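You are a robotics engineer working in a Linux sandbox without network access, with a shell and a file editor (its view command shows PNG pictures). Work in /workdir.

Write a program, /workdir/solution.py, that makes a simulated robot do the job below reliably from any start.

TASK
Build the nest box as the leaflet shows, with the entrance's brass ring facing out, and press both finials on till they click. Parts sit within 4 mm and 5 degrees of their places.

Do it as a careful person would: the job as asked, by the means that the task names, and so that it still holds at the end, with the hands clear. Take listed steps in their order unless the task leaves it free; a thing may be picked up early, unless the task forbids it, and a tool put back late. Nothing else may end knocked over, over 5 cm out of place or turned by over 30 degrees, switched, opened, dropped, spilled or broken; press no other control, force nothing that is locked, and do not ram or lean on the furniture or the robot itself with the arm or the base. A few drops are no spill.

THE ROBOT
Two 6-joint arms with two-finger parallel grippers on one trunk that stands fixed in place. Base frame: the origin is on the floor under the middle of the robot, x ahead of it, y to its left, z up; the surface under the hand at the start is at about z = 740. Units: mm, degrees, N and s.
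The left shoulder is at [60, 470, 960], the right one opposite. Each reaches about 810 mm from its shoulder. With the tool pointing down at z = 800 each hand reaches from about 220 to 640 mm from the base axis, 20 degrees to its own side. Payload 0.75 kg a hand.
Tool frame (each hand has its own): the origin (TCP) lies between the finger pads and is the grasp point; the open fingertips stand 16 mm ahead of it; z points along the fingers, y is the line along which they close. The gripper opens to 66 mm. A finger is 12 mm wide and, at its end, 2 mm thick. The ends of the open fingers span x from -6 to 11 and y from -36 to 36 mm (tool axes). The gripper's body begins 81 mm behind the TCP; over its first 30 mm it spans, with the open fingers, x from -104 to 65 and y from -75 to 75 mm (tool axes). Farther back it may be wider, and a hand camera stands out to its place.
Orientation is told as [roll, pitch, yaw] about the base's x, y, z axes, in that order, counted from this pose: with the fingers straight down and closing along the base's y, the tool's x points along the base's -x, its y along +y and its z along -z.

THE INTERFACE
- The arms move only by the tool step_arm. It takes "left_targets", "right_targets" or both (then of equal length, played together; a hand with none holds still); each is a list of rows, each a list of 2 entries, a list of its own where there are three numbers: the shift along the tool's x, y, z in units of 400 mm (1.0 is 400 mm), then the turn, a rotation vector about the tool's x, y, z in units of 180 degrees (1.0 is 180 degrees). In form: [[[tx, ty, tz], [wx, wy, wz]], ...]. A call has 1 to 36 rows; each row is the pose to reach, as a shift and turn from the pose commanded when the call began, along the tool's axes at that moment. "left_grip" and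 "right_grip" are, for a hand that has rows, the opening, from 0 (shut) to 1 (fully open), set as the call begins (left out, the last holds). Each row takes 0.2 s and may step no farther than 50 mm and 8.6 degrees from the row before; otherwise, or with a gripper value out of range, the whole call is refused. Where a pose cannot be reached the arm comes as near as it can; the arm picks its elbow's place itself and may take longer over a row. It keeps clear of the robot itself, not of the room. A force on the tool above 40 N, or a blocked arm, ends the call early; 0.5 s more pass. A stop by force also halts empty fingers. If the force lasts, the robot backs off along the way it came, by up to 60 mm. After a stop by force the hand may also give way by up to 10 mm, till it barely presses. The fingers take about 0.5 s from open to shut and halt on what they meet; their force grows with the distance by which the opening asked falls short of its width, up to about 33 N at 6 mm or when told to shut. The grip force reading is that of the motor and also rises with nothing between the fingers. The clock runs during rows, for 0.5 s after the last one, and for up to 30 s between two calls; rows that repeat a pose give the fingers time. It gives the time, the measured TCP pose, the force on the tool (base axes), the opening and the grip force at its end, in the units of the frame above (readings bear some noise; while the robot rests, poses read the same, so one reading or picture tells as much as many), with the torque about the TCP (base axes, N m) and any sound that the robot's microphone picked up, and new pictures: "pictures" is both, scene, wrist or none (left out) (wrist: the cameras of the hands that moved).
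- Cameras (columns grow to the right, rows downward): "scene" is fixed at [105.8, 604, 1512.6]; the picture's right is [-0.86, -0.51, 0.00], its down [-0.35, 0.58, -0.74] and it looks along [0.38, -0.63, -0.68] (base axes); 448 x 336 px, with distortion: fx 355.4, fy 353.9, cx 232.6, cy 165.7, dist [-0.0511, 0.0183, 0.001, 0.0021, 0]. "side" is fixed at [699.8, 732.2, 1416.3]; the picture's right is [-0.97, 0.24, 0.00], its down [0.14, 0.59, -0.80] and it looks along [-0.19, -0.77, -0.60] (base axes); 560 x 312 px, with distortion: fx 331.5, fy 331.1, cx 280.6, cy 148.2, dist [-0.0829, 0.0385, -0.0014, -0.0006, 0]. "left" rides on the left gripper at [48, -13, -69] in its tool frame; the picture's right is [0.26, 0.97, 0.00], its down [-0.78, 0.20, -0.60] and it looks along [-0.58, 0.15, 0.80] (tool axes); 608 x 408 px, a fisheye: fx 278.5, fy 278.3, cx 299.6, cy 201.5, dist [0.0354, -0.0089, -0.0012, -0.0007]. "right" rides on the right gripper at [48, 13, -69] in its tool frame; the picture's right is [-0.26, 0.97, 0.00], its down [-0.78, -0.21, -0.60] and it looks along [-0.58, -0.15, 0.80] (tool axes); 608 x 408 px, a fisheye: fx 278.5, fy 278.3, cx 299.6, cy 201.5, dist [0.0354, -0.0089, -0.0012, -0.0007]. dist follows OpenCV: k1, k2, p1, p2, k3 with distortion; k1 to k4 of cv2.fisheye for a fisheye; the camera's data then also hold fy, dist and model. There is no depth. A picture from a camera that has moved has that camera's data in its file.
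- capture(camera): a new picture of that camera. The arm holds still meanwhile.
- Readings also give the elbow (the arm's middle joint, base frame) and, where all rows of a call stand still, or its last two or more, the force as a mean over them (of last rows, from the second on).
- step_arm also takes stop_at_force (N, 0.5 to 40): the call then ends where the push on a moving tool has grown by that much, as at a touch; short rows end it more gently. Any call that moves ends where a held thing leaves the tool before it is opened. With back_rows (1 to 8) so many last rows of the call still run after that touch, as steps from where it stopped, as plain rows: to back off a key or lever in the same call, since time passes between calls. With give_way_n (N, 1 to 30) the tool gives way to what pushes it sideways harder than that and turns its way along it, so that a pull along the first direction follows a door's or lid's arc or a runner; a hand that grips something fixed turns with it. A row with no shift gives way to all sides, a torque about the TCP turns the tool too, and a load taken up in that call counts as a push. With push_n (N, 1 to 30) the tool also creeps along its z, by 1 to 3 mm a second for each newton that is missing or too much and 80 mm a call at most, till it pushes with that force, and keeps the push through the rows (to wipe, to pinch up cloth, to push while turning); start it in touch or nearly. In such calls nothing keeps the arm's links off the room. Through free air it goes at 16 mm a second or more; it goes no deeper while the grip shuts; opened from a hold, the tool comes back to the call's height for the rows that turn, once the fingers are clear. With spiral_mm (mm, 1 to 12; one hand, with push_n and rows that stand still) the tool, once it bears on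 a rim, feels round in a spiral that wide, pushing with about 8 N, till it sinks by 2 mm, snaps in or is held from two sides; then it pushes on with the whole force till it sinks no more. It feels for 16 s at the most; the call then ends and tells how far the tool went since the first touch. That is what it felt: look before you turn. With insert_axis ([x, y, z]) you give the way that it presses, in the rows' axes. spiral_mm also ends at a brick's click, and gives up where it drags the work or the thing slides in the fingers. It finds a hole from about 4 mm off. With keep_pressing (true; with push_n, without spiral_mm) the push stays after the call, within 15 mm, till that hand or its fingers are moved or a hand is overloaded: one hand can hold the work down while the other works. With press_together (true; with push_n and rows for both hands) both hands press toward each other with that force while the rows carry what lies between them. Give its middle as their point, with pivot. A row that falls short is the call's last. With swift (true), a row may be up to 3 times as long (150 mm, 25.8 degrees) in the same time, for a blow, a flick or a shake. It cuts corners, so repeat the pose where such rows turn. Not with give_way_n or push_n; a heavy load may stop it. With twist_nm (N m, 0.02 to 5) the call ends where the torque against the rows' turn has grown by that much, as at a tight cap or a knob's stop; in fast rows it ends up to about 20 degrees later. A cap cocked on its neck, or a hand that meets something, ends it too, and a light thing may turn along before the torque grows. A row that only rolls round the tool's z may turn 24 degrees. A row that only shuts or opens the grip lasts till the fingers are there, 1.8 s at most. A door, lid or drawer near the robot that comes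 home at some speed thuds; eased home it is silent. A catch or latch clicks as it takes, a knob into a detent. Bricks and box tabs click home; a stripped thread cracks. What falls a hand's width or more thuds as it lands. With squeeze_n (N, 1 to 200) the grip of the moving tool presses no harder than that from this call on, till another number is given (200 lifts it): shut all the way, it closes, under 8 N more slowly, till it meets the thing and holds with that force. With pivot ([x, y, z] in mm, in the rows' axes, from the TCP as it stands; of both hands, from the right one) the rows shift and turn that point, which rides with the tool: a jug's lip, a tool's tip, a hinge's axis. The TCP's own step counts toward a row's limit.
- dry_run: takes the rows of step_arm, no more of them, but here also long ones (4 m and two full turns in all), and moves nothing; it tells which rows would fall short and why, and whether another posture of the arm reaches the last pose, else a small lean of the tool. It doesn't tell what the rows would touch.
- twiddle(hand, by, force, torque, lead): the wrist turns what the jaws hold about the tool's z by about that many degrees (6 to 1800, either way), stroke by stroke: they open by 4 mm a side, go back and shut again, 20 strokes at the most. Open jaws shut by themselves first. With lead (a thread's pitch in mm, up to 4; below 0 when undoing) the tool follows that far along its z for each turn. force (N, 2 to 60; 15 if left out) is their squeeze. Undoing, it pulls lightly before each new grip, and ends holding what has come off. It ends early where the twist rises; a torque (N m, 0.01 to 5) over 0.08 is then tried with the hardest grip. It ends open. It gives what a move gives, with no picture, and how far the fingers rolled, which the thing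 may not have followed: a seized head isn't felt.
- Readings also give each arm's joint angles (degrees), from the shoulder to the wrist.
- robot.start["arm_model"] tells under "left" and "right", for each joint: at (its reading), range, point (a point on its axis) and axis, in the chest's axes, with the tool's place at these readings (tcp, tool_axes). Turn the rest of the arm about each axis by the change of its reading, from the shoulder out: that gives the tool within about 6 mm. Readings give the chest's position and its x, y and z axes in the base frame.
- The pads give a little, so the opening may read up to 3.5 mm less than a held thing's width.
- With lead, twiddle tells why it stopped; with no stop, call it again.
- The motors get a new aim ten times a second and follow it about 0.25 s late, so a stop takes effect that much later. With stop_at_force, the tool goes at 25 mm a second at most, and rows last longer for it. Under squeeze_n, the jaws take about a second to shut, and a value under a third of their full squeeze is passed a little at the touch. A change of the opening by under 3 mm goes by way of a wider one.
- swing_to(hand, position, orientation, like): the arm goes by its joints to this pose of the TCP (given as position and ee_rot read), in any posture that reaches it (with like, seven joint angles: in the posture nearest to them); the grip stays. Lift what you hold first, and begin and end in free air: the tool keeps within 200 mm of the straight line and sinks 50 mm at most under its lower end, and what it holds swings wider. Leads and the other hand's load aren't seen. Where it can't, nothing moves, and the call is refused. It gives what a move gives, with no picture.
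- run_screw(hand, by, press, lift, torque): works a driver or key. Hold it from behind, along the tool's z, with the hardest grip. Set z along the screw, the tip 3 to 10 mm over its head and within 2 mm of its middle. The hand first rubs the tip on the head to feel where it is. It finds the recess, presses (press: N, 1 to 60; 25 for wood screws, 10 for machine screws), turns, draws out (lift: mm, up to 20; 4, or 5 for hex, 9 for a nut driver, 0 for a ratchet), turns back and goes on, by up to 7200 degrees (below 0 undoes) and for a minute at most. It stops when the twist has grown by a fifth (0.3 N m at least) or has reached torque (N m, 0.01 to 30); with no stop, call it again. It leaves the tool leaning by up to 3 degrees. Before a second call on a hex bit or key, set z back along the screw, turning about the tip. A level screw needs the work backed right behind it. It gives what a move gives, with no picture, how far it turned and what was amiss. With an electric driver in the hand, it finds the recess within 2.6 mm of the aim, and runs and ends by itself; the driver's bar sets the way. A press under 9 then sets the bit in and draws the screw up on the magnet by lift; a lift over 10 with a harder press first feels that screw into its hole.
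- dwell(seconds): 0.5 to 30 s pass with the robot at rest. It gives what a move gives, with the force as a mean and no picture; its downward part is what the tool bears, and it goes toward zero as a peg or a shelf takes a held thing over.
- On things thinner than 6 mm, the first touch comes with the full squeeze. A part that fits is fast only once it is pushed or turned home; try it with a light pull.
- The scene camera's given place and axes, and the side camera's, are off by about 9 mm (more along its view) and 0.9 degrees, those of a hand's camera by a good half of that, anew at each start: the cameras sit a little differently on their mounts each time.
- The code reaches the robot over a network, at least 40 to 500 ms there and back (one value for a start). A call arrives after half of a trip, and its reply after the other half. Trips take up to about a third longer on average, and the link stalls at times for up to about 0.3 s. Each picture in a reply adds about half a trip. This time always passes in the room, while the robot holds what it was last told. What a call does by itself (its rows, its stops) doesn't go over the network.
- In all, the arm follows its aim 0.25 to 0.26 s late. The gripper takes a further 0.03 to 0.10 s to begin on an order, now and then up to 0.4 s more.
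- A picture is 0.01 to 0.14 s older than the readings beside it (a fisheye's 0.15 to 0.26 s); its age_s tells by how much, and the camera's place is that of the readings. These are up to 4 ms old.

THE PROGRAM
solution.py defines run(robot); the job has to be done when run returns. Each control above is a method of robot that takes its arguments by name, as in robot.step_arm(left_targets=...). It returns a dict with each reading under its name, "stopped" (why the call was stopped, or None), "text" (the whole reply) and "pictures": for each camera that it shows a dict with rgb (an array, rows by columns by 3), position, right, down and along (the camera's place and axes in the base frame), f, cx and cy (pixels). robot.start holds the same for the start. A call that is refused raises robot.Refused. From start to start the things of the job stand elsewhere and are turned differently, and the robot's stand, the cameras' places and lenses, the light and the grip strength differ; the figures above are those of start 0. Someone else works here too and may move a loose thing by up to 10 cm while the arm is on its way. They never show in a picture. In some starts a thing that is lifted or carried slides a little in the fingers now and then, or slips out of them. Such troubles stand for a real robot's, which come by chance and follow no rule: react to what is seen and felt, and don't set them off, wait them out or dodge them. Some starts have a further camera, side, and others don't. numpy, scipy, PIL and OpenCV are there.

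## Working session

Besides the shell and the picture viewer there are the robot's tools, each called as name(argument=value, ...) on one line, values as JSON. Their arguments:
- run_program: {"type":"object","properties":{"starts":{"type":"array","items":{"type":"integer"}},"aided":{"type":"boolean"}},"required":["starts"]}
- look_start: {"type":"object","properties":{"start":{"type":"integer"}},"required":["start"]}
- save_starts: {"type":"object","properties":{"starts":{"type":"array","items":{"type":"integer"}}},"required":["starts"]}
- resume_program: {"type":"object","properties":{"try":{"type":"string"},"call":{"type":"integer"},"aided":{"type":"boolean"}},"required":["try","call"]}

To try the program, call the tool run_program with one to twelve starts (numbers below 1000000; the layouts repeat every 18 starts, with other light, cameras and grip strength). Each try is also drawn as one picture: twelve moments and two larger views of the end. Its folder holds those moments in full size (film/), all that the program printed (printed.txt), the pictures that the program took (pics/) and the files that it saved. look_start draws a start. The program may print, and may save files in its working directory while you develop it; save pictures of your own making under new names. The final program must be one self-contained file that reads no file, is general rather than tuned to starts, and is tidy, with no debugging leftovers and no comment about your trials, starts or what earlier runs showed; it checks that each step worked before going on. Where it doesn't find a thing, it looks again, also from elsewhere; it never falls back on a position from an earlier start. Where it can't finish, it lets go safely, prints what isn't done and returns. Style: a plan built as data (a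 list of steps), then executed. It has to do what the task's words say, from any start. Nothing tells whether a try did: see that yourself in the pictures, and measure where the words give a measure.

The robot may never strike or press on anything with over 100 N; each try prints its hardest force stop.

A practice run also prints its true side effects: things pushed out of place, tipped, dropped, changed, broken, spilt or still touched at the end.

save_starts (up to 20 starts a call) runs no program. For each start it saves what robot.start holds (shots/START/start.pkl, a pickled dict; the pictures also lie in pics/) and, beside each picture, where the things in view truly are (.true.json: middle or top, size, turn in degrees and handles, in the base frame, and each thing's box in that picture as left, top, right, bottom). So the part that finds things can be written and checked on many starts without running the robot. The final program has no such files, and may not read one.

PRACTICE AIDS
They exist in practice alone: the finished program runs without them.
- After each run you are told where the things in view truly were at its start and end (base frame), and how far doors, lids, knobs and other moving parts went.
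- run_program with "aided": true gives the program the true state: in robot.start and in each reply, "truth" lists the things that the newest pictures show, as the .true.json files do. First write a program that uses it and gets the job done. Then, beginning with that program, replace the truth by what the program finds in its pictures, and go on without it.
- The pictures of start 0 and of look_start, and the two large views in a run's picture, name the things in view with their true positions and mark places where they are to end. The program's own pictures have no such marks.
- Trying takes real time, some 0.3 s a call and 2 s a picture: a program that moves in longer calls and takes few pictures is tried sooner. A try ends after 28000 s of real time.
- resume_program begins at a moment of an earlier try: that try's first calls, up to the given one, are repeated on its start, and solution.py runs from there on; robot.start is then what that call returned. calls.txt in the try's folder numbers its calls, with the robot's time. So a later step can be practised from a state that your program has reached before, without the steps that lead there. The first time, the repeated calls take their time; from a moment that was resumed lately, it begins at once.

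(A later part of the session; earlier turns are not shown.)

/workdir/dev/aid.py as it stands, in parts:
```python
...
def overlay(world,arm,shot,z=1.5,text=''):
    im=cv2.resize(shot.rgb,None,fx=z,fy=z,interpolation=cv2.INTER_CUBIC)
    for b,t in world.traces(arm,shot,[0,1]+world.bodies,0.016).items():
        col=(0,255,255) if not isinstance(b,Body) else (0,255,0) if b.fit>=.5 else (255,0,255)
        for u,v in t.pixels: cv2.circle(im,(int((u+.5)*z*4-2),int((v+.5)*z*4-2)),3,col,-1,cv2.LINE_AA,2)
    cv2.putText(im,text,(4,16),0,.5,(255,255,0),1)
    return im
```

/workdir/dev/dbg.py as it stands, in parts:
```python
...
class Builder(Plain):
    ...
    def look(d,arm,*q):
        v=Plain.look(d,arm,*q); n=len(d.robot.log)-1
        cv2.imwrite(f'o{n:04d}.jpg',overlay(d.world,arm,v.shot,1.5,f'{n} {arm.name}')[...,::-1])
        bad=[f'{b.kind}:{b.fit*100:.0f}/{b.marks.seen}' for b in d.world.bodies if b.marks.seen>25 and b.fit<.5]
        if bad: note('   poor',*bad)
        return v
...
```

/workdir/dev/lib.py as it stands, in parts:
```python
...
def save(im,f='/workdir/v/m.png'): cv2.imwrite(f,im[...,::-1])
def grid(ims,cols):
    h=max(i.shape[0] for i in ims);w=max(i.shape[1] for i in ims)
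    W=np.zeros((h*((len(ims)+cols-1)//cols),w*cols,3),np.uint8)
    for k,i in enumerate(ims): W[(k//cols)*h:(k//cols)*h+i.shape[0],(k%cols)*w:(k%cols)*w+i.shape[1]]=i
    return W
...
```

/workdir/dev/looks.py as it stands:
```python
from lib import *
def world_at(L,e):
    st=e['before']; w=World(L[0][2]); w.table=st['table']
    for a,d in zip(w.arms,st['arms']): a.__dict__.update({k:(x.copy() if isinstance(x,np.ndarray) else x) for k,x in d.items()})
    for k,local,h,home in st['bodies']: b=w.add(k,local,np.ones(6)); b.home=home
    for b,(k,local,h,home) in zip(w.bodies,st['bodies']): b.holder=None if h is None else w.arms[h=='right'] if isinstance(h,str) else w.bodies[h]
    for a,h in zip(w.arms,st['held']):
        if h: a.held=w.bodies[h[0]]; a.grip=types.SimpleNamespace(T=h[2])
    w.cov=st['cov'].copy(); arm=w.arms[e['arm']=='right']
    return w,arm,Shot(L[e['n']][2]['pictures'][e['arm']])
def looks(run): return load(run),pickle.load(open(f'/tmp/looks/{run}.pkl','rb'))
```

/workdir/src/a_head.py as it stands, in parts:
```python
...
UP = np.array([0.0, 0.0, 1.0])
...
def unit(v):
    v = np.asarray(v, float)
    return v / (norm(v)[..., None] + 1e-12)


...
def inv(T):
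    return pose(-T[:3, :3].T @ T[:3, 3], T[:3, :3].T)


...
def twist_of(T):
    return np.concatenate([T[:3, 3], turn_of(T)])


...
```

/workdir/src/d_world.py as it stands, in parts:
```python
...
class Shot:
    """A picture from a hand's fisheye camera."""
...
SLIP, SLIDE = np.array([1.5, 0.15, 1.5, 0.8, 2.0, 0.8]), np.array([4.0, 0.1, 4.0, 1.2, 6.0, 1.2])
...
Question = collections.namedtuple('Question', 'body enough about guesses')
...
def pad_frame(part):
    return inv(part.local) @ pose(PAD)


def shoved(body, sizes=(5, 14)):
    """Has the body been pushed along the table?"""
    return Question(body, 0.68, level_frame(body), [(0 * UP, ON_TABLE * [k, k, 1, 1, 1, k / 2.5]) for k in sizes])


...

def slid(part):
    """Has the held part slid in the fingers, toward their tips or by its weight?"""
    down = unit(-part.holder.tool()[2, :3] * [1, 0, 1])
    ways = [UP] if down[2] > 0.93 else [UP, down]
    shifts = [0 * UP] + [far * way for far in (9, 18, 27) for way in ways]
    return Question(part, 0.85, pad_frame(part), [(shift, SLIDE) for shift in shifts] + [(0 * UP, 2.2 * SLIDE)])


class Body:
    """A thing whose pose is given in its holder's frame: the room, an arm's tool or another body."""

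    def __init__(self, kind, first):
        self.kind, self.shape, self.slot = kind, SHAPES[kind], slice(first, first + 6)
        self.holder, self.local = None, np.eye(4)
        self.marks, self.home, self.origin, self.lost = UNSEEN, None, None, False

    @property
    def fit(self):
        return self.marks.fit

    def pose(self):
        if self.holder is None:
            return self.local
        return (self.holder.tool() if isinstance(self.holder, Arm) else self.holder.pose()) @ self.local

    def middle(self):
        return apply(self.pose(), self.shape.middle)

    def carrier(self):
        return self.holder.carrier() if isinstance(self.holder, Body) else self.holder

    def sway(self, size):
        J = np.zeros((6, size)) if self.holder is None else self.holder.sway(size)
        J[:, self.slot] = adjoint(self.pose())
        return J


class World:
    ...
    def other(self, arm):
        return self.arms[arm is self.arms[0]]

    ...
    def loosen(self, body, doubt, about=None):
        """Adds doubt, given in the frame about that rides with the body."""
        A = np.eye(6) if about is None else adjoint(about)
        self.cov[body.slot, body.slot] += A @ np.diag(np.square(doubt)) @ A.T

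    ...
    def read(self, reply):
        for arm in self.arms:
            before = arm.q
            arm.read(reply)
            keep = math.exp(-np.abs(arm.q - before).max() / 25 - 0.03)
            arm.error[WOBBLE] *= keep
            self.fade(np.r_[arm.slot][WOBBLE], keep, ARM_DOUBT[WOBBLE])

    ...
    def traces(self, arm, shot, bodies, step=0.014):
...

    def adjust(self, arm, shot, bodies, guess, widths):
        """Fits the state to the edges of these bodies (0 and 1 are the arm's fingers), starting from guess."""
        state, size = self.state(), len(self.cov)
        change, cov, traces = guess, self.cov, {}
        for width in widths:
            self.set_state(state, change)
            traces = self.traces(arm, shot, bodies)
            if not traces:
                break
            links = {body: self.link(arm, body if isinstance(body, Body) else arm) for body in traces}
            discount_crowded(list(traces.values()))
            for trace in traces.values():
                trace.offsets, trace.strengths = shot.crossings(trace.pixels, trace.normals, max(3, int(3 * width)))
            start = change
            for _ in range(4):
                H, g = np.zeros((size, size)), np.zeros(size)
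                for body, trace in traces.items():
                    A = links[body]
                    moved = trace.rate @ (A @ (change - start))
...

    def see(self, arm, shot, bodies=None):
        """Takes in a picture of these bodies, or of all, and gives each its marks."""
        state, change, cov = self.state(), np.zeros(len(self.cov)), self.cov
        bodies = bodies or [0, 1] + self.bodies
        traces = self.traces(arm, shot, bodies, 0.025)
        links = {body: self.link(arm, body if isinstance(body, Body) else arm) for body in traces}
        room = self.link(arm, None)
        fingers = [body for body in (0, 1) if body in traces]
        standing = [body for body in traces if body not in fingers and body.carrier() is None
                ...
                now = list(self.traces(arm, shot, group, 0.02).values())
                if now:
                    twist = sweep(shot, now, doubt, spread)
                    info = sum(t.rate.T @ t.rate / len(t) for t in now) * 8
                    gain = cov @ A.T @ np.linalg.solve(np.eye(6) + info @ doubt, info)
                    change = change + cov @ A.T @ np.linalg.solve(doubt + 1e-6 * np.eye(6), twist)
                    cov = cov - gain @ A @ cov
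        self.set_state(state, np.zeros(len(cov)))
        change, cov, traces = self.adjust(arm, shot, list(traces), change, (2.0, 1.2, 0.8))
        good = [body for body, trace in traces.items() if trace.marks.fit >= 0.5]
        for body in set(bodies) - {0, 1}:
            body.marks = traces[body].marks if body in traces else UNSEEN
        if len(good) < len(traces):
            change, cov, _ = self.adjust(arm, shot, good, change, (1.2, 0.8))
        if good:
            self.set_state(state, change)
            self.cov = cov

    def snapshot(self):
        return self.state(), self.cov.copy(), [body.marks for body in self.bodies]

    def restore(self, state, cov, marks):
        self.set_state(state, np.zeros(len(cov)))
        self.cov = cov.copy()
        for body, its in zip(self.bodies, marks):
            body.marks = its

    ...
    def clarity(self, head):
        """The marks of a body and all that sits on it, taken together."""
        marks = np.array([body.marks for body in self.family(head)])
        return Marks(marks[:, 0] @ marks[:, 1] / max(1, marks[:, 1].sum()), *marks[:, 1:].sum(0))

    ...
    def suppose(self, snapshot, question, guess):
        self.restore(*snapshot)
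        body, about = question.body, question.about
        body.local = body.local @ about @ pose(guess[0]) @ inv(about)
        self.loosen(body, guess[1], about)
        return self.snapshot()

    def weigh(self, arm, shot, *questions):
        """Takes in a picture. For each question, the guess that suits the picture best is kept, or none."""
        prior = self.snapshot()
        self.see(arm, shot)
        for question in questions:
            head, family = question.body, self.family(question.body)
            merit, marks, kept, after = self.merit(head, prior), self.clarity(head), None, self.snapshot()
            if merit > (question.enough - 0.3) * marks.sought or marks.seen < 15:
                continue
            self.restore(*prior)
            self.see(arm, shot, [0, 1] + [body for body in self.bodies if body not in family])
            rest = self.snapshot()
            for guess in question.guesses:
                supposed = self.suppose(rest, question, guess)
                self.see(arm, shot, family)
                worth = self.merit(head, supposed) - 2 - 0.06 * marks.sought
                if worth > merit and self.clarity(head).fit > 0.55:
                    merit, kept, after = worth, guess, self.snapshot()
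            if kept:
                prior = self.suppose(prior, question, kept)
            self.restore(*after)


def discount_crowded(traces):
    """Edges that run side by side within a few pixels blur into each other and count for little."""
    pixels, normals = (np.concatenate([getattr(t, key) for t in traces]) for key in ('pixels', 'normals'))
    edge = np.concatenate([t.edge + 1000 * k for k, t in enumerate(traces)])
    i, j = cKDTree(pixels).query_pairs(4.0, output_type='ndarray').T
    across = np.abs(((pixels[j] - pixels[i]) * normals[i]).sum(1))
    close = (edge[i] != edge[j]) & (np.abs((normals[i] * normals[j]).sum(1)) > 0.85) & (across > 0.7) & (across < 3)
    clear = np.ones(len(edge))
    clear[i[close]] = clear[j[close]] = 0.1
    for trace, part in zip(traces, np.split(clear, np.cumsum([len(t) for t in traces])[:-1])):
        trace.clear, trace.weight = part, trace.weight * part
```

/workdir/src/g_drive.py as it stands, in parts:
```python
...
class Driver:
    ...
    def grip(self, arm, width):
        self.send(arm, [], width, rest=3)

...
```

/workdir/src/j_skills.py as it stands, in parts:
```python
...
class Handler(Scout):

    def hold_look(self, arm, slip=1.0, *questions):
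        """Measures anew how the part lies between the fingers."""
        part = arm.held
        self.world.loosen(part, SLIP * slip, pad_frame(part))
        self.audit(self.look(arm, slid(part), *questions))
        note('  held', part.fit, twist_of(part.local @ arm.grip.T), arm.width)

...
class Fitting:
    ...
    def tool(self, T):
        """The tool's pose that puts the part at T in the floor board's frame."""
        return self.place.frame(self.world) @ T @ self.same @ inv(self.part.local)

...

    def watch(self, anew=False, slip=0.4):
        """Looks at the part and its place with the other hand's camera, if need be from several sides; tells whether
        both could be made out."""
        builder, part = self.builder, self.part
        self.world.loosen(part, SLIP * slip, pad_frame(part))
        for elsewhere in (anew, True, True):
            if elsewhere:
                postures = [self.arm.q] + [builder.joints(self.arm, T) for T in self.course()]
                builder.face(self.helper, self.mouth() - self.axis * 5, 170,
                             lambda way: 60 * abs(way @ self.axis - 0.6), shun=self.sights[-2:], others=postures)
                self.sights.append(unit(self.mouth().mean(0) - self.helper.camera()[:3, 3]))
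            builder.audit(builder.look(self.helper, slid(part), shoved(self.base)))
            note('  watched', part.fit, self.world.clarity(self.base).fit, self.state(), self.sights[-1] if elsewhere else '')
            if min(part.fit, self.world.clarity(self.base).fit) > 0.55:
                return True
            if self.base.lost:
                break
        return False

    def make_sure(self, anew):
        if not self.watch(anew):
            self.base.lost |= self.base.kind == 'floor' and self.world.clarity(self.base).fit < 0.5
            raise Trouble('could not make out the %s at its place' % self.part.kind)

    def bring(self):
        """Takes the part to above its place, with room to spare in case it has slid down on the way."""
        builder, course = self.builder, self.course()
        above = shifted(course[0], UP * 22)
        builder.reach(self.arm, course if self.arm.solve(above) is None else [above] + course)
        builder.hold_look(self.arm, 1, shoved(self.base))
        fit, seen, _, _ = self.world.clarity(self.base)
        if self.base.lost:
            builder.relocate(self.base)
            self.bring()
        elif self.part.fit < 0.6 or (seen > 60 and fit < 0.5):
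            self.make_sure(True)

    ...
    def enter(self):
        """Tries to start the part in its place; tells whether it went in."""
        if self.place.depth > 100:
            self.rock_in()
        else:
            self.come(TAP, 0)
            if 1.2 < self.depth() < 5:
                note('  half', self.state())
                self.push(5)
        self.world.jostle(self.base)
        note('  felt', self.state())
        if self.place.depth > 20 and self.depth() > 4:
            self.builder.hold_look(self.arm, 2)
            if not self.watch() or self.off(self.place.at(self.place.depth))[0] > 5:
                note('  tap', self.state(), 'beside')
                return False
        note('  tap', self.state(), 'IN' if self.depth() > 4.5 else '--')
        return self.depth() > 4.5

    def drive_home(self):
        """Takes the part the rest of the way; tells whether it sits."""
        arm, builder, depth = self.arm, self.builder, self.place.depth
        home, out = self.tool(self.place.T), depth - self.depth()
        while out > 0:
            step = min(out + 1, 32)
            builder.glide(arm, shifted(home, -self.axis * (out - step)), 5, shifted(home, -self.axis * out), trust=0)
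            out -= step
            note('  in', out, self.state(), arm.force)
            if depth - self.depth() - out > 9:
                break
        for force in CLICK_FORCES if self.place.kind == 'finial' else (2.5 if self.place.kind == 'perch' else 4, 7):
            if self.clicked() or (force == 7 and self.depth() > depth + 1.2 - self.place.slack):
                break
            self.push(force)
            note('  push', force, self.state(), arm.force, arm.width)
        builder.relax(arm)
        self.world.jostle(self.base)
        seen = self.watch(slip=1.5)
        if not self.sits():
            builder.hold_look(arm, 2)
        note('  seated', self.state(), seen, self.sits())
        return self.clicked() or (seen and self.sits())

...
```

```bash
cd /workdir; python - <<'E'
def sub(f,a,b,n=1):
    s=open('src/'+f).read(); assert s.count(a)==n,(f,a,s.count(a)); open('src/'+f,'w').write(s.replace(a,b))
f='d_world.py'
s=open('src/'+f).read()
i=s.index("def discount_crowded")
s=s[:i]+'''def discount_crowded(traces, known):
    """Edges that run side by side within a few pixels blur into each other and count for little, as do those that
    the known traces account for."""
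    pixels, normals = (np.concatenate([getattr(t, key) for t in [*traces, *known]]) for key in ('pixels', 'normals'))
    edge = np.concatenate([t.edge + 1000 * k for k, t in enumerate([*traces, *known])])
    i, j = cKDTree(pixels).query_pairs(4.0, output_type='ndarray').T
    across = np.abs(((pixels[j] - pixels[i]) * normals[i]).sum(1))
    close = (edge[i] != edge[j]) & (np.abs((normals[i] * normals[j]).sum(1)) > 0.85) & (across < 3)
    close &= (across > 0.7) | (edge[j] >= 1000 * len(traces))
    clear = np.ones(len(edge))
    clear[i[close]] = clear[j[close]] = 0.1
    for trace, part in zip(traces, np.split(clear, np.cumsum([len(t) for t in traces]))):
        trace.clear, trace.weight = part, trace.weight * part


'''
open('src/'+f,'w').write(s)
sub(f,"def adjust(self, arm, shot, bodies, guess, widths):","def adjust(self, arm, shot, bodies, known, guess, widths):")
sub(f,"discount_crowded(list(traces.values()))","discount_crowded(list(traces.values()), known)")
sub(f,"def see(self, arm, shot, bodies=None):","def see(self, arm, shot, bodies=None, known=()):")
sub(f,"self.adjust(arm, shot, list(traces), change,","self.adjust(arm, shot, list(traces), known, change,")
sub(f,"self.adjust(arm, shot, good, change,","self.adjust(arm, shot, good, known, change,")
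sub(f,"            self.cov = cov\n\n    def snapshot","            self.cov = cov\n        return [traces[body] for body in good]\n\n    def snapshot")
sub(f,'''            self.see(arm, shot, [0, 1] + [body for body in self.bodies if body not in family])
            rest = self.snapshot()
            for guess in question.guesses:
                supposed = self.suppose(rest, question, guess)
                self.see(arm, shot, family)
''','''            known = self.see(arm, shot, [0, 1] + [body for body in self.bodies if body not in family])
            rest = self.snapshot()
            self.see(arm, shot, family, known)
            merit = self.merit(head, rest)
            for guess in question.guesses:
                supposed = self.suppose(rest, question, guess)
                self.see(arm, shot, family, known)
''')
sub(f,'''def slid(part):
    """Has the held part slid in the fingers, toward their tips or by its weight?"""
    down = unit(-part.holder.tool()[2, :3] * [1, 0, 1])
    ways = [UP] if down[2] > 0.93 else [UP, down]
    shifts = [0 * UP] + [far * way for far in (9, 18, 27) for way in ways]
    return Question(part, 0.85, pad_frame(part), [(shift, SLIDE) for shift in shifts] + [(0 * UP, 2.2 * SLIDE)])
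''','''def slid(part, way=None):
    """Has the held part slid in the fingers: this way, or else toward their tips or by its weight?"""
    ways = [unit((-UP if way is None else way) @ part.holder.tool()[:3, :3] * [1, 0, 1])]
    ways += [UP] * bool(way is None and ways[0][2] < 0.93)
    guesses = [(0 * UP, SLIDE), (0 * UP, 2.2 * SLIDE)] + [(far * way, SLIDE) for far in (9, 18, 27) for way in ways]
    return Question(part, 0.85, pad_frame(part), guesses)
''')
f='j_skills.py'
sub(f,'''    def hold_look(self, arm, slip=1.0, *questions):''','''    def hold_look(self, arm, *questions, slip=1.0, way=None):''')
sub(f,"self.look(arm, slid(part), *questions)","self.look(arm, slid(part, way), *questions)")
sub(f,"builder.hold_look(self.arm, 1, shoved(self.base))","builder.hold_look(self.arm, shoved(self.base))")
sub(f,"self.builder.hold_look(self.arm, 2)","self.feel_grip()",2)
sub(f,"builder.hold_look(arm, 2)","self.feel_grip()")
sub(f,"def watch(self, anew=False, slip=0.4):","def watch(self, anew=False, slip=0.4, way=None):")
sub(f,"builder.look(self.helper, slid(part), shoved(self.base))","builder.look(self.helper, slid(part, way), shoved(self.base))")
sub(f,"self.watch(slip=1.5)","self.watch(slip=1.5, way=-self.axis)")
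sub(f,"if not self.watch() or","if not self.watch(way=-self.axis) or")
sub(f,"    def make_sure(self","""    def feel_grip(self):
        \"\"\"Looks whether a touch has pushed the part back between the fingers.\"\"\"
        self.builder.hold_look(self.arm, slip=2, way=-self.axis)

    def make_sure(self""")
E
cd dev; (P=0.45 timeout 500 python t20.py 018_start40 018_start41 > /tmp/looks/r3.txt 2>&1) & P=0.45 timeout 560 python t20.py 018_start39 018_start43 | grep -v "^("; wait;  grep -v "^(" /tmp/looks/r3.txt
```

```text
018_start39 132 hold_look post far 18 err 5.1 fit 0.84 old 0.86 [ 0.9 -0.1  0.3  0.1  1.8  0.1]
018_start39 157 watch post far 18 err 11.3 fit 0.80 old 0.93 [  0.4   0.1 -11.1   0.1   0.4   0.1]
018_start39 200 watch post far 9 err 8.6 fit 0.98 old 1.00 [-1.9  0.  -8.3  0.   0.1 -0. ]
018_start39 206 watch post far 16 err 16.0 fit 1.00 old 1.00 [ -3.5  -0.  -15.6  -0.    0.    0.1]
018_start39 232 watch wall far 0 err 10.2 fit 0.89 old 0.75 [ 8.  -0.1  5.  -0.6 -1.9  0.1]
018_start39 232 watch wall far 16 err 10.6 fit 0.90 old 0.75 [ 8.5  0.1  4.9  0.9 -1.8  1.4]
018_start39 269 hold_look wall far 19 err 11.2 fit 0.61 old 0.69 [ 0.4  0.3  2.6  0.2  4.  -0.5]
018_start39 275 hold_look wall far 19 err 15.5 fit 0.69 old 0.81 [ 0.2 -0.3 -1.2  0.1  6.6 -0.9]
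018_start39 284 watch wall far 20 err 15.9 fit 0.83 old 0.97 [ 4.6  0.1 -5.5  0.2  4.2 -0. ]
018_start39 429 hold_look roof far 19 err 9.3 fit 0.99 old 0.99 [-3.4 -0.4  0.8  4.5  0.7  0.1]
018_start39 468 hold_look ridge far 20 err 30.4 fit 0.43 old 0.51 [ -7.3  -0.2 -18.   -0.4  -7.2  -0.1]
018_start43 152 watch post far 21 err 21.5 fit 0.88 old 1.00 [ -4.7  -0.  -20.9  -0.1   0.    0. ]
018_start43 199 watch wall far 0 err 8.2 fit 0.92 old 0.79 [ 6.5  0.   4.9  0.2 -0.2  0.1]
018_start43 199 watch wall far 22 err 8.4 fit 0.92 old 0.79 [ 6.8  0.2  4.7  0.1 -0.2  0.1]
018_start43 238 watch wall far 20 err 4.7 fit 0.99 old 0.92 [ 0.6  0.8 -0.6  2.  -0.4  2.3]
018_start43 298 watch perch far 19 err 18.4 fit 0.58 old 0.93 [ -4.    0.1 -15.1   0.   -4.6   0.1]
018_start40 77 watch post far 18 err 17.8 fit 0.84 old 0.94 [  3.4   0.  -17.3   0.    0.3  -0. ]
018_start40 86 watch post far 19 err 17.4 fit 0.84 old 0.95 [  4.    0.  -16.9  -0.1   0.   -0. ]
018_start40 108 watch post far 18 err 12.2 fit 0.83 old 0.84 [ -5.   -0.  -10.6  -0.7   0.5   0.6]
018_start40 154 watch wall far 16 err 12.3 fit 0.91 old 0.91 [-9.8 -0.1  7.5 -0.1  0.  -0.1]
018_start40 178 watch wall far 16 err 18.9 fit 0.89 old 0.96 [-13.7   0.   10.5   0.1  -0.7   0.5]
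018_start40 418 hold_look ridge far 18 err 35.1 fit 0.40 old 0.62 [14.9  0.  -9.1  0.4  8.2  0.3]
018_start40 444 watch finial far 0 err 2.0 fit 0.82 old 0.65 [ 0.1  0.2 -0.8  1.1  3.2 -1.1]
018_start41 111 hold_look perch far 11 err 7.1 fit 0.78 old 0.99 [ 1.8 -0.8 -6.   0.1 -1.6 -0.1]
018_start41 191 watch post far 14 err 15.0 fit 0.89 old 0.98 [ -3.2  -0.1 -14.5  -0.6   0.    0.1]
018_start41 211 watch post far 21 err 21.0 fit 0.89 old 0.98 [ -4.1  -0.  -20.5  -0.2  -0.    0.1]
018_start41 254 watch wall far 12 err 4.0 fit 0.97 old 0.85 [-3.7 -0.1  1.2 -0.   0.3 -0. ]
018_start41 265 watch wall far 16 err 17.5 fit 0.64 old 1.00 [  8.   -0.3 -15.2  -0.3   0.2  -0.7]
018_start41 276 hold_look wall far 14 err 14.7 fit 0.59 old 0.93 [ -4.   -1.7 -10.3  -0.9  -2.4  -1.3]
018_start41 290 watch wall far 18 err 8.6 fit 0.83 old 0.93 [-7.9 -0.3  1.6  0.2 -0.2  0.8]
018_start41 336 watch perch far 18 err 19.5 fit 0.26 old 0.95 [ -6.6  -0.  -18.3   0.1   0.1   0.3]
```

```bash
cd /workdir/dev; cat > t22.py <<'E'
from looks import *
np.set_printoptions(precision=1); ims=[]
for run,n in (('018_start39',232),('018_start43',199)):
    L,E=looks(run); e=[e for e in E if e['n']==n][0]
    w,arm,shot=world_at(L,e); part=w.other(arm).held
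    s=w.snapshot(); w.see(arm,shot); ims.append(overlay(w,arm,shot,1.4,'see')); print(twist_of(inv(w.bodies[0].pose())@part.pose()),part.marks); w.restore(*s); w.weigh(arm,shot,slid(part)); ims.append(overlay(w,arm,shot,1.4,'weigh')); print(twist_of(inv(w.bodies[0].pose())@part.pose()),part.marks)
save(grid(ims,2))
E
python t22.py
```

```text
[  4.2 -58.1  17.1  -2.4   0.8 179.8] Marks(fit=np.float64(0.7512195121951218), seen=25, found=np.float64(6.76831501831502), sought=np.float64(8.987637362637363))
[  9.6 -58.9  18.    0.5   1.5 179.4] Marks(fit=np.float64(0.8890784982935154), seen=100, found=np.float64(12.005311355311354), sought=np.float64(15.656288156288154))
[  1.  -54.5  18.3   0.8  -0.5   0.4] Marks(fit=np.float64(0.7894736842105263), seen=51, found=np.float64(6.026233570351216), sought=np.float64(7.383699633699633))
[  8.7 -54.1  18.2   0.9  -0.2   0.4] Marks(fit=np.float64(0.924618320610687), seen=130, found=np.float64(14.63311688311688), sought=np.float64(16.544227994227995))
```

View /workdir/v/m.png

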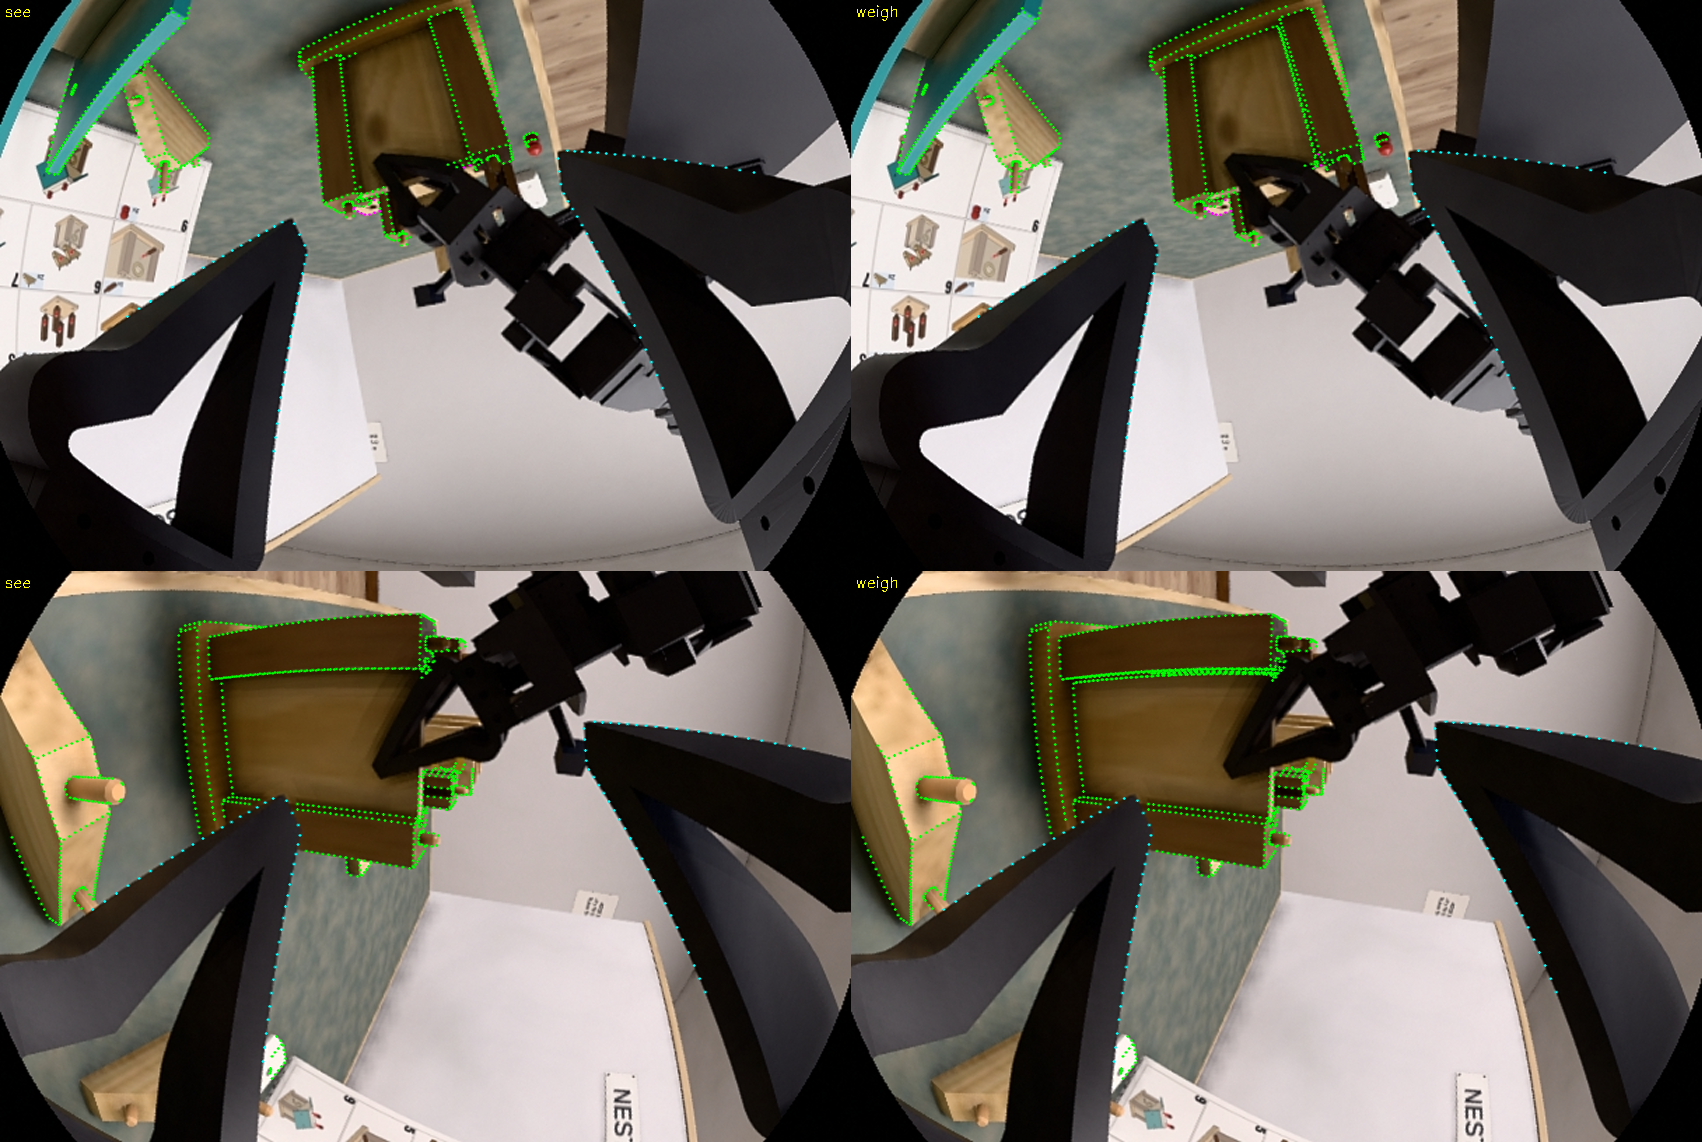

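```bash
cd /workdir; python - <<'E'
def sub(f,a,b,n=1):
    s=open('src/'+f).read(); assert s.count(a)==n,(f,a,s.count(a)); open('src/'+f,'w').write(s.replace(a,b))
f='d_world.py'
s=open('src/'+f).read(); i=s.index("def slid("); j=s.index("class Body")
s=s[:i]+'''def slid(part, enough=0.85):
    """Has the held part slid in the fingers, along them or by its weight?"""
    down = unit(-part.holder.tool()[2, :3] * [1, 0, 1])
    shifts = [far * UP for far in (-11, 0, 9, 18, 27)] + [far * down for far in (9, 18, 27) if down[2] < 0.93]
    return Question(part, enough, pad_frame(part), [(shift, SLIDE) for shift in shifts] + [(0 * UP, 2.2 * SLIDE)])


'''+s[j:]
open('src/'+f,'w').write(s)
sub(f,"worth = self.merit(head, supposed) - 2 - 0.06 * marks.sought","worth = self.merit(head, supposed) - 3.5 - 0.03 * marks.sought")
f='j_skills.py'
sub(f,'''def hold_look(self, arm, *questions, slip=1.0, way=None):''','''def hold_look(self, arm, *questions, slip=1.0):''')
sub(f,"slid(part, way), *questions","slid(part), *questions")
sub(f,"def watch(self, anew=False, slip=0.4, way=None):","def watch(self, anew=False, slip=0.4, enough=0.85):")
sub(f,"slid(part, way), shoved","slid(part, enough), shoved")
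sub(f,"self.watch(slip=1.5, way=-self.axis)","self.watch(slip=1.5, enough=0.6)")
sub(f,"self.watch(way=-self.axis)","self.watch(enough=0.7)")
sub(f,'''    def feel_grip(self):
        """Looks whether a touch has pushed the part back between the fingers."""
        self.builder.hold_look(self.arm, slip=2, way=-self.axis)

''','')
sub(f,"self.feel_grip()","self.builder.hold_look(self.arm, slip=2)",3)
E
cd dev; cat > t23.py <<'E'
from looks import *
np.set_printoptions(precision=1)
L,E=looks('018_start50'); ims=[]
for n in (106,222):
    e=[e for e in E if e['n']==n][0]; w,arm,shot=world_at(L,e); part=arm.held
    w.weigh(arm,shot,slid(part),shoved(w.bodies[0])); print(n,twist_of(part.local@arm.grip.T),part.marks,part.middle(),w.clarity(w.bodies[0])); ims.append(overlay(w,arm,shot,1.3))
for n in (225,):
    w.read(L[223][2]); w.read(L[224][2]); shot=Shot(L[n][2]['pictures']['right']); w.loosen(part,SLIP*.4,pad_frame(part))
    w.weigh(w.arms[1],shot,slid(part),shoved(w.bodies[0])); print(n,twist_of(part.local@arm.grip.T),part.marks,part.middle(),w.clarity(w.bodies[0])); ims.append(overlay(w,w.arms[1],shot,1.3))
save(grid(ims,2))
E
python t23.py;  (P=0.45 timeout 500 python t20.py 018_start40 018_start41 > /tmp/looks/r3.txt 2>&1) & P=0.45 timeout 500 python t20.py 018_start39 018_start43 | grep -E "far 0|hold_look.*far"; wait;  grep -E "far 0|hold_look.*far" /tmp/looks/r3.txt
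```

```text
106 [-0.8 -0.1 12.3  0.4  0.5  0.4] Marks(fit=np.float64(0.8903508771929824), seen=318, found=np.float64(59.87784693333843), sought=np.float64(72.55937834052773)) [428.1  97.8 848.9] Marks(fit=np.float64(0.955961252312628), seen=np.float64(451.0), found=np.float64(59.90050398498502), sought=np.float64(63.233902010972415))
222 [ 3.4  0.2 17.4 -2.  -0.8 -0.1] Marks(fit=np.float64(0.9537037037037037), seen=108, found=np.float64(17.842105263157887), sought=np.float64(19.69924812030075)) [377.5 119.9 965.5] Marks(fit=np.float64(0.6127529126746143), seen=np.float64(341.0), found=np.float64(63.782002818233835), sought=np.float64(93.68803689853263))
225 [ 4.1 -0.2 16.7  0.8 -4.2  0.4] Marks(fit=np.float64(1.0), seen=103, found=np.float64(16.11888674388674), sought=np.float64(16.11888674388674)) [383.1 105.2 959.9] Marks(fit=np.float64(0.5679041738598907), seen=np.float64(1079.0), found=np.float64(92.09956616625348), sought=np.float64(166.59173458321828))
018_start39 132 hold_look post far 18 err 5.1 fit 0.84 old 0.86 [ 0.9 -0.1  0.3  0.1  1.8  0.1]
018_start39 232 watch wall far 0 err 10.2 fit 0.89 old 0.75 [ 8.  -0.1  5.  -0.6 -1.9  0.1]
018_start39 269 hold_look wall far 19 err 10.4 fit 0.67 old 0.69 [ 0.5  0.1  1.2  0.1  4.  -0.4]
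018_start39 275 hold_look wall far 19 err 14.8 fit 0.82 old 0.81 [-0.1  0.3  1.5  0.3  6.1 -1.1]
018_start39 429 hold_look roof far 19 err 9.3 fit 0.99 old 0.99 [-3.4 -0.4  0.8  4.5  0.7  0.1]
018_start39 468 hold_look ridge far 20 err 30.4 fit 0.43 old 0.51 [ -7.3  -0.2 -18.   -0.4  -7.2  -0.1]
018_start43 199 watch wall far 0 err 8.2 fit 0.92 old 0.79 [ 6.5  0.   4.9  0.2 -0.2  0.1]
018_start40 375 hold_look roof far 18 err 4.5 fit 0.98 old 0.99 [-3.5 -0.1  0.3 -0.  -0.5  0.1]
018_start40 418 hold_look ridge far 18 err 35.1 fit 0.40 old 0.62 [14.9  0.  -9.1  0.4  8.2  0.3]
018_start40 444 watch finial far 0 err 2.0 fit 0.82 old 0.65 [ 0.1  0.2 -0.8  1.1  3.2 -1.1]
018_start41 111 hold_look perch far 11 err 7.1 fit 0.78 old 0.99 [ 1.8 -0.8 -6.   0.1 -1.6 -0.1]
018_start41 276 hold_look wall far 14 err 14.7 fit 0.59 old 0.93 [ -4.   -1.7 -10.3  -0.9  -2.4  -1.3]
```

View /workdir/v/m.png

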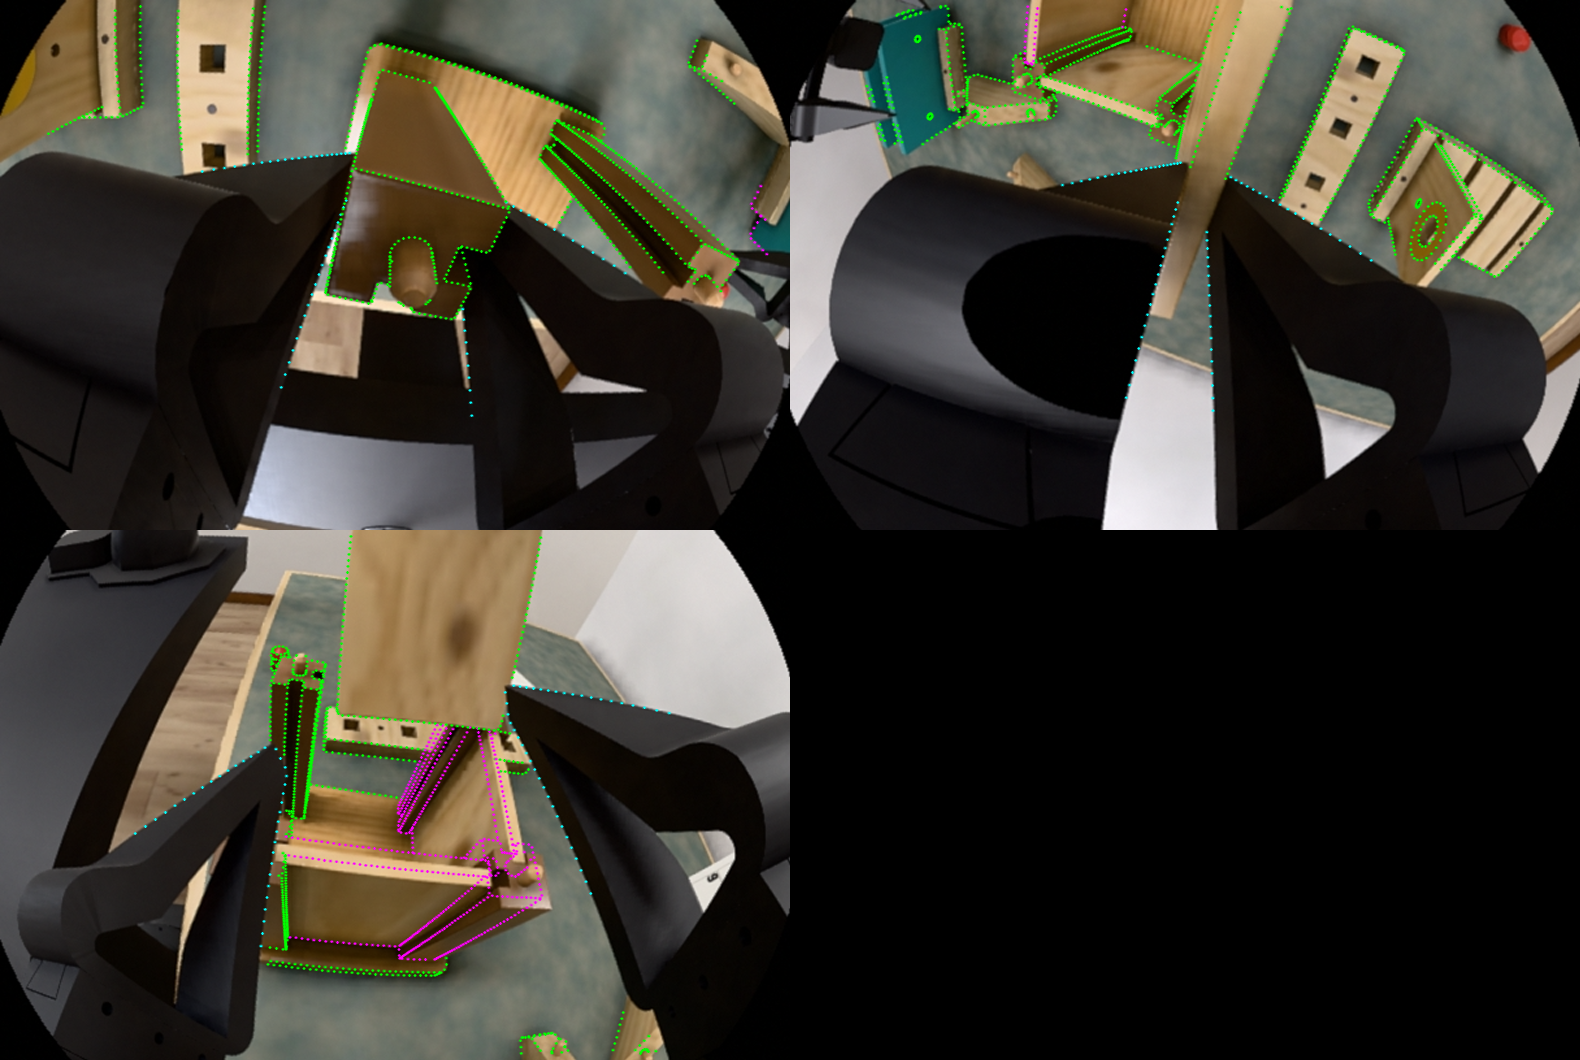

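```bash
cd /workdir; wc -l src/*.py; cat dev/mk.sh; cat dev/allfake.sh; cat dev/sum.sh
```

```text
   112 src/a_head.py
   216 src/b_shape.py
   136 src/c_kin.py
   464 src/d_world.py
   192 src/e_find.py
   113 src/f_paths.py
   139 src/g_drive.py
   227 src/h_scout.py
   305 src/i_grips.py
   498 src/j_skills.py
    47 src/k_plan.py
  2449 total
#!/bin/bash
# mk.sh experiment.py : build a development solution
cd /workdir/dev; cat ../src/[a-y]_*.py aid.py dbg.py "$@" > ../solution.py; python -m py_compile ../solution.py
#!/bin/bash
cd /workdir/dev; mkdir -p /tmp/fk
printf "%s\n" "$@" | xargs -P2 -I{} sh -c 'python fake.py {} > /tmp/fk/{}.txt 2>&1'
for k in "$@"; do echo -n "$k: "; cat /tmp/fk/start$k/notes.txt /tmp/fk/$k.txt | awk '/SITE/{printf "%s%s%s ",$3,$4,$5} /DRAG/{printf "D%.0f ",$4} / MOVE /{printf "M-%s%.0f ",substr($3,1,2),$5} / PASS /{printf "H%.0f+%.0f ",$4,$5} /FIT/{printf "%s%s%.0f ",substr($3,1,1),toupper(substr($5,1,1)),$4} /KEPT last/{printf "t %.0f ",$5} /^real/{printf "cpu %s ",$4} /^pics/{printf "%s",$0} /TROUBLE|^FAILED/{printf "<%s> ",substr($0,1,60)} END{print ""}'; done
#!/bin/bash
# one line per run: taps per part, and anything odd
for d in /workdir/runs/$1*; do echo -n "== $(basename $d): "; awk '/ FIT /{printf " %s%s%.0f",substr($3,1,2),toupper(substr($5,1,1)),$4} / PASS /{printf " H%.0f+%.0f",$4,$5} / MOVE /{printf " M-%s",substr($3,1,2)} / DRAG /{printf " D"} /  tap /{printf "%s",($NF=="IN")?"":"."} /  seated .*False/{printf "?"} / DONE /{if($3<0.5||$5>3||$6<-2)printf "[%s %s %s %s]",$1,$3,$5,$6} /snap/{printf "*";next} /RELOCATED/{printf " <%s reloc %s>",$1,$3} /TROUBLE|Error|Trouble|  ! /{printf " <%s>",substr($0,1,90)} /KEPT last/{printf " | call %s t %s\n",$1,$5}' $d/notes.txt; done
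```

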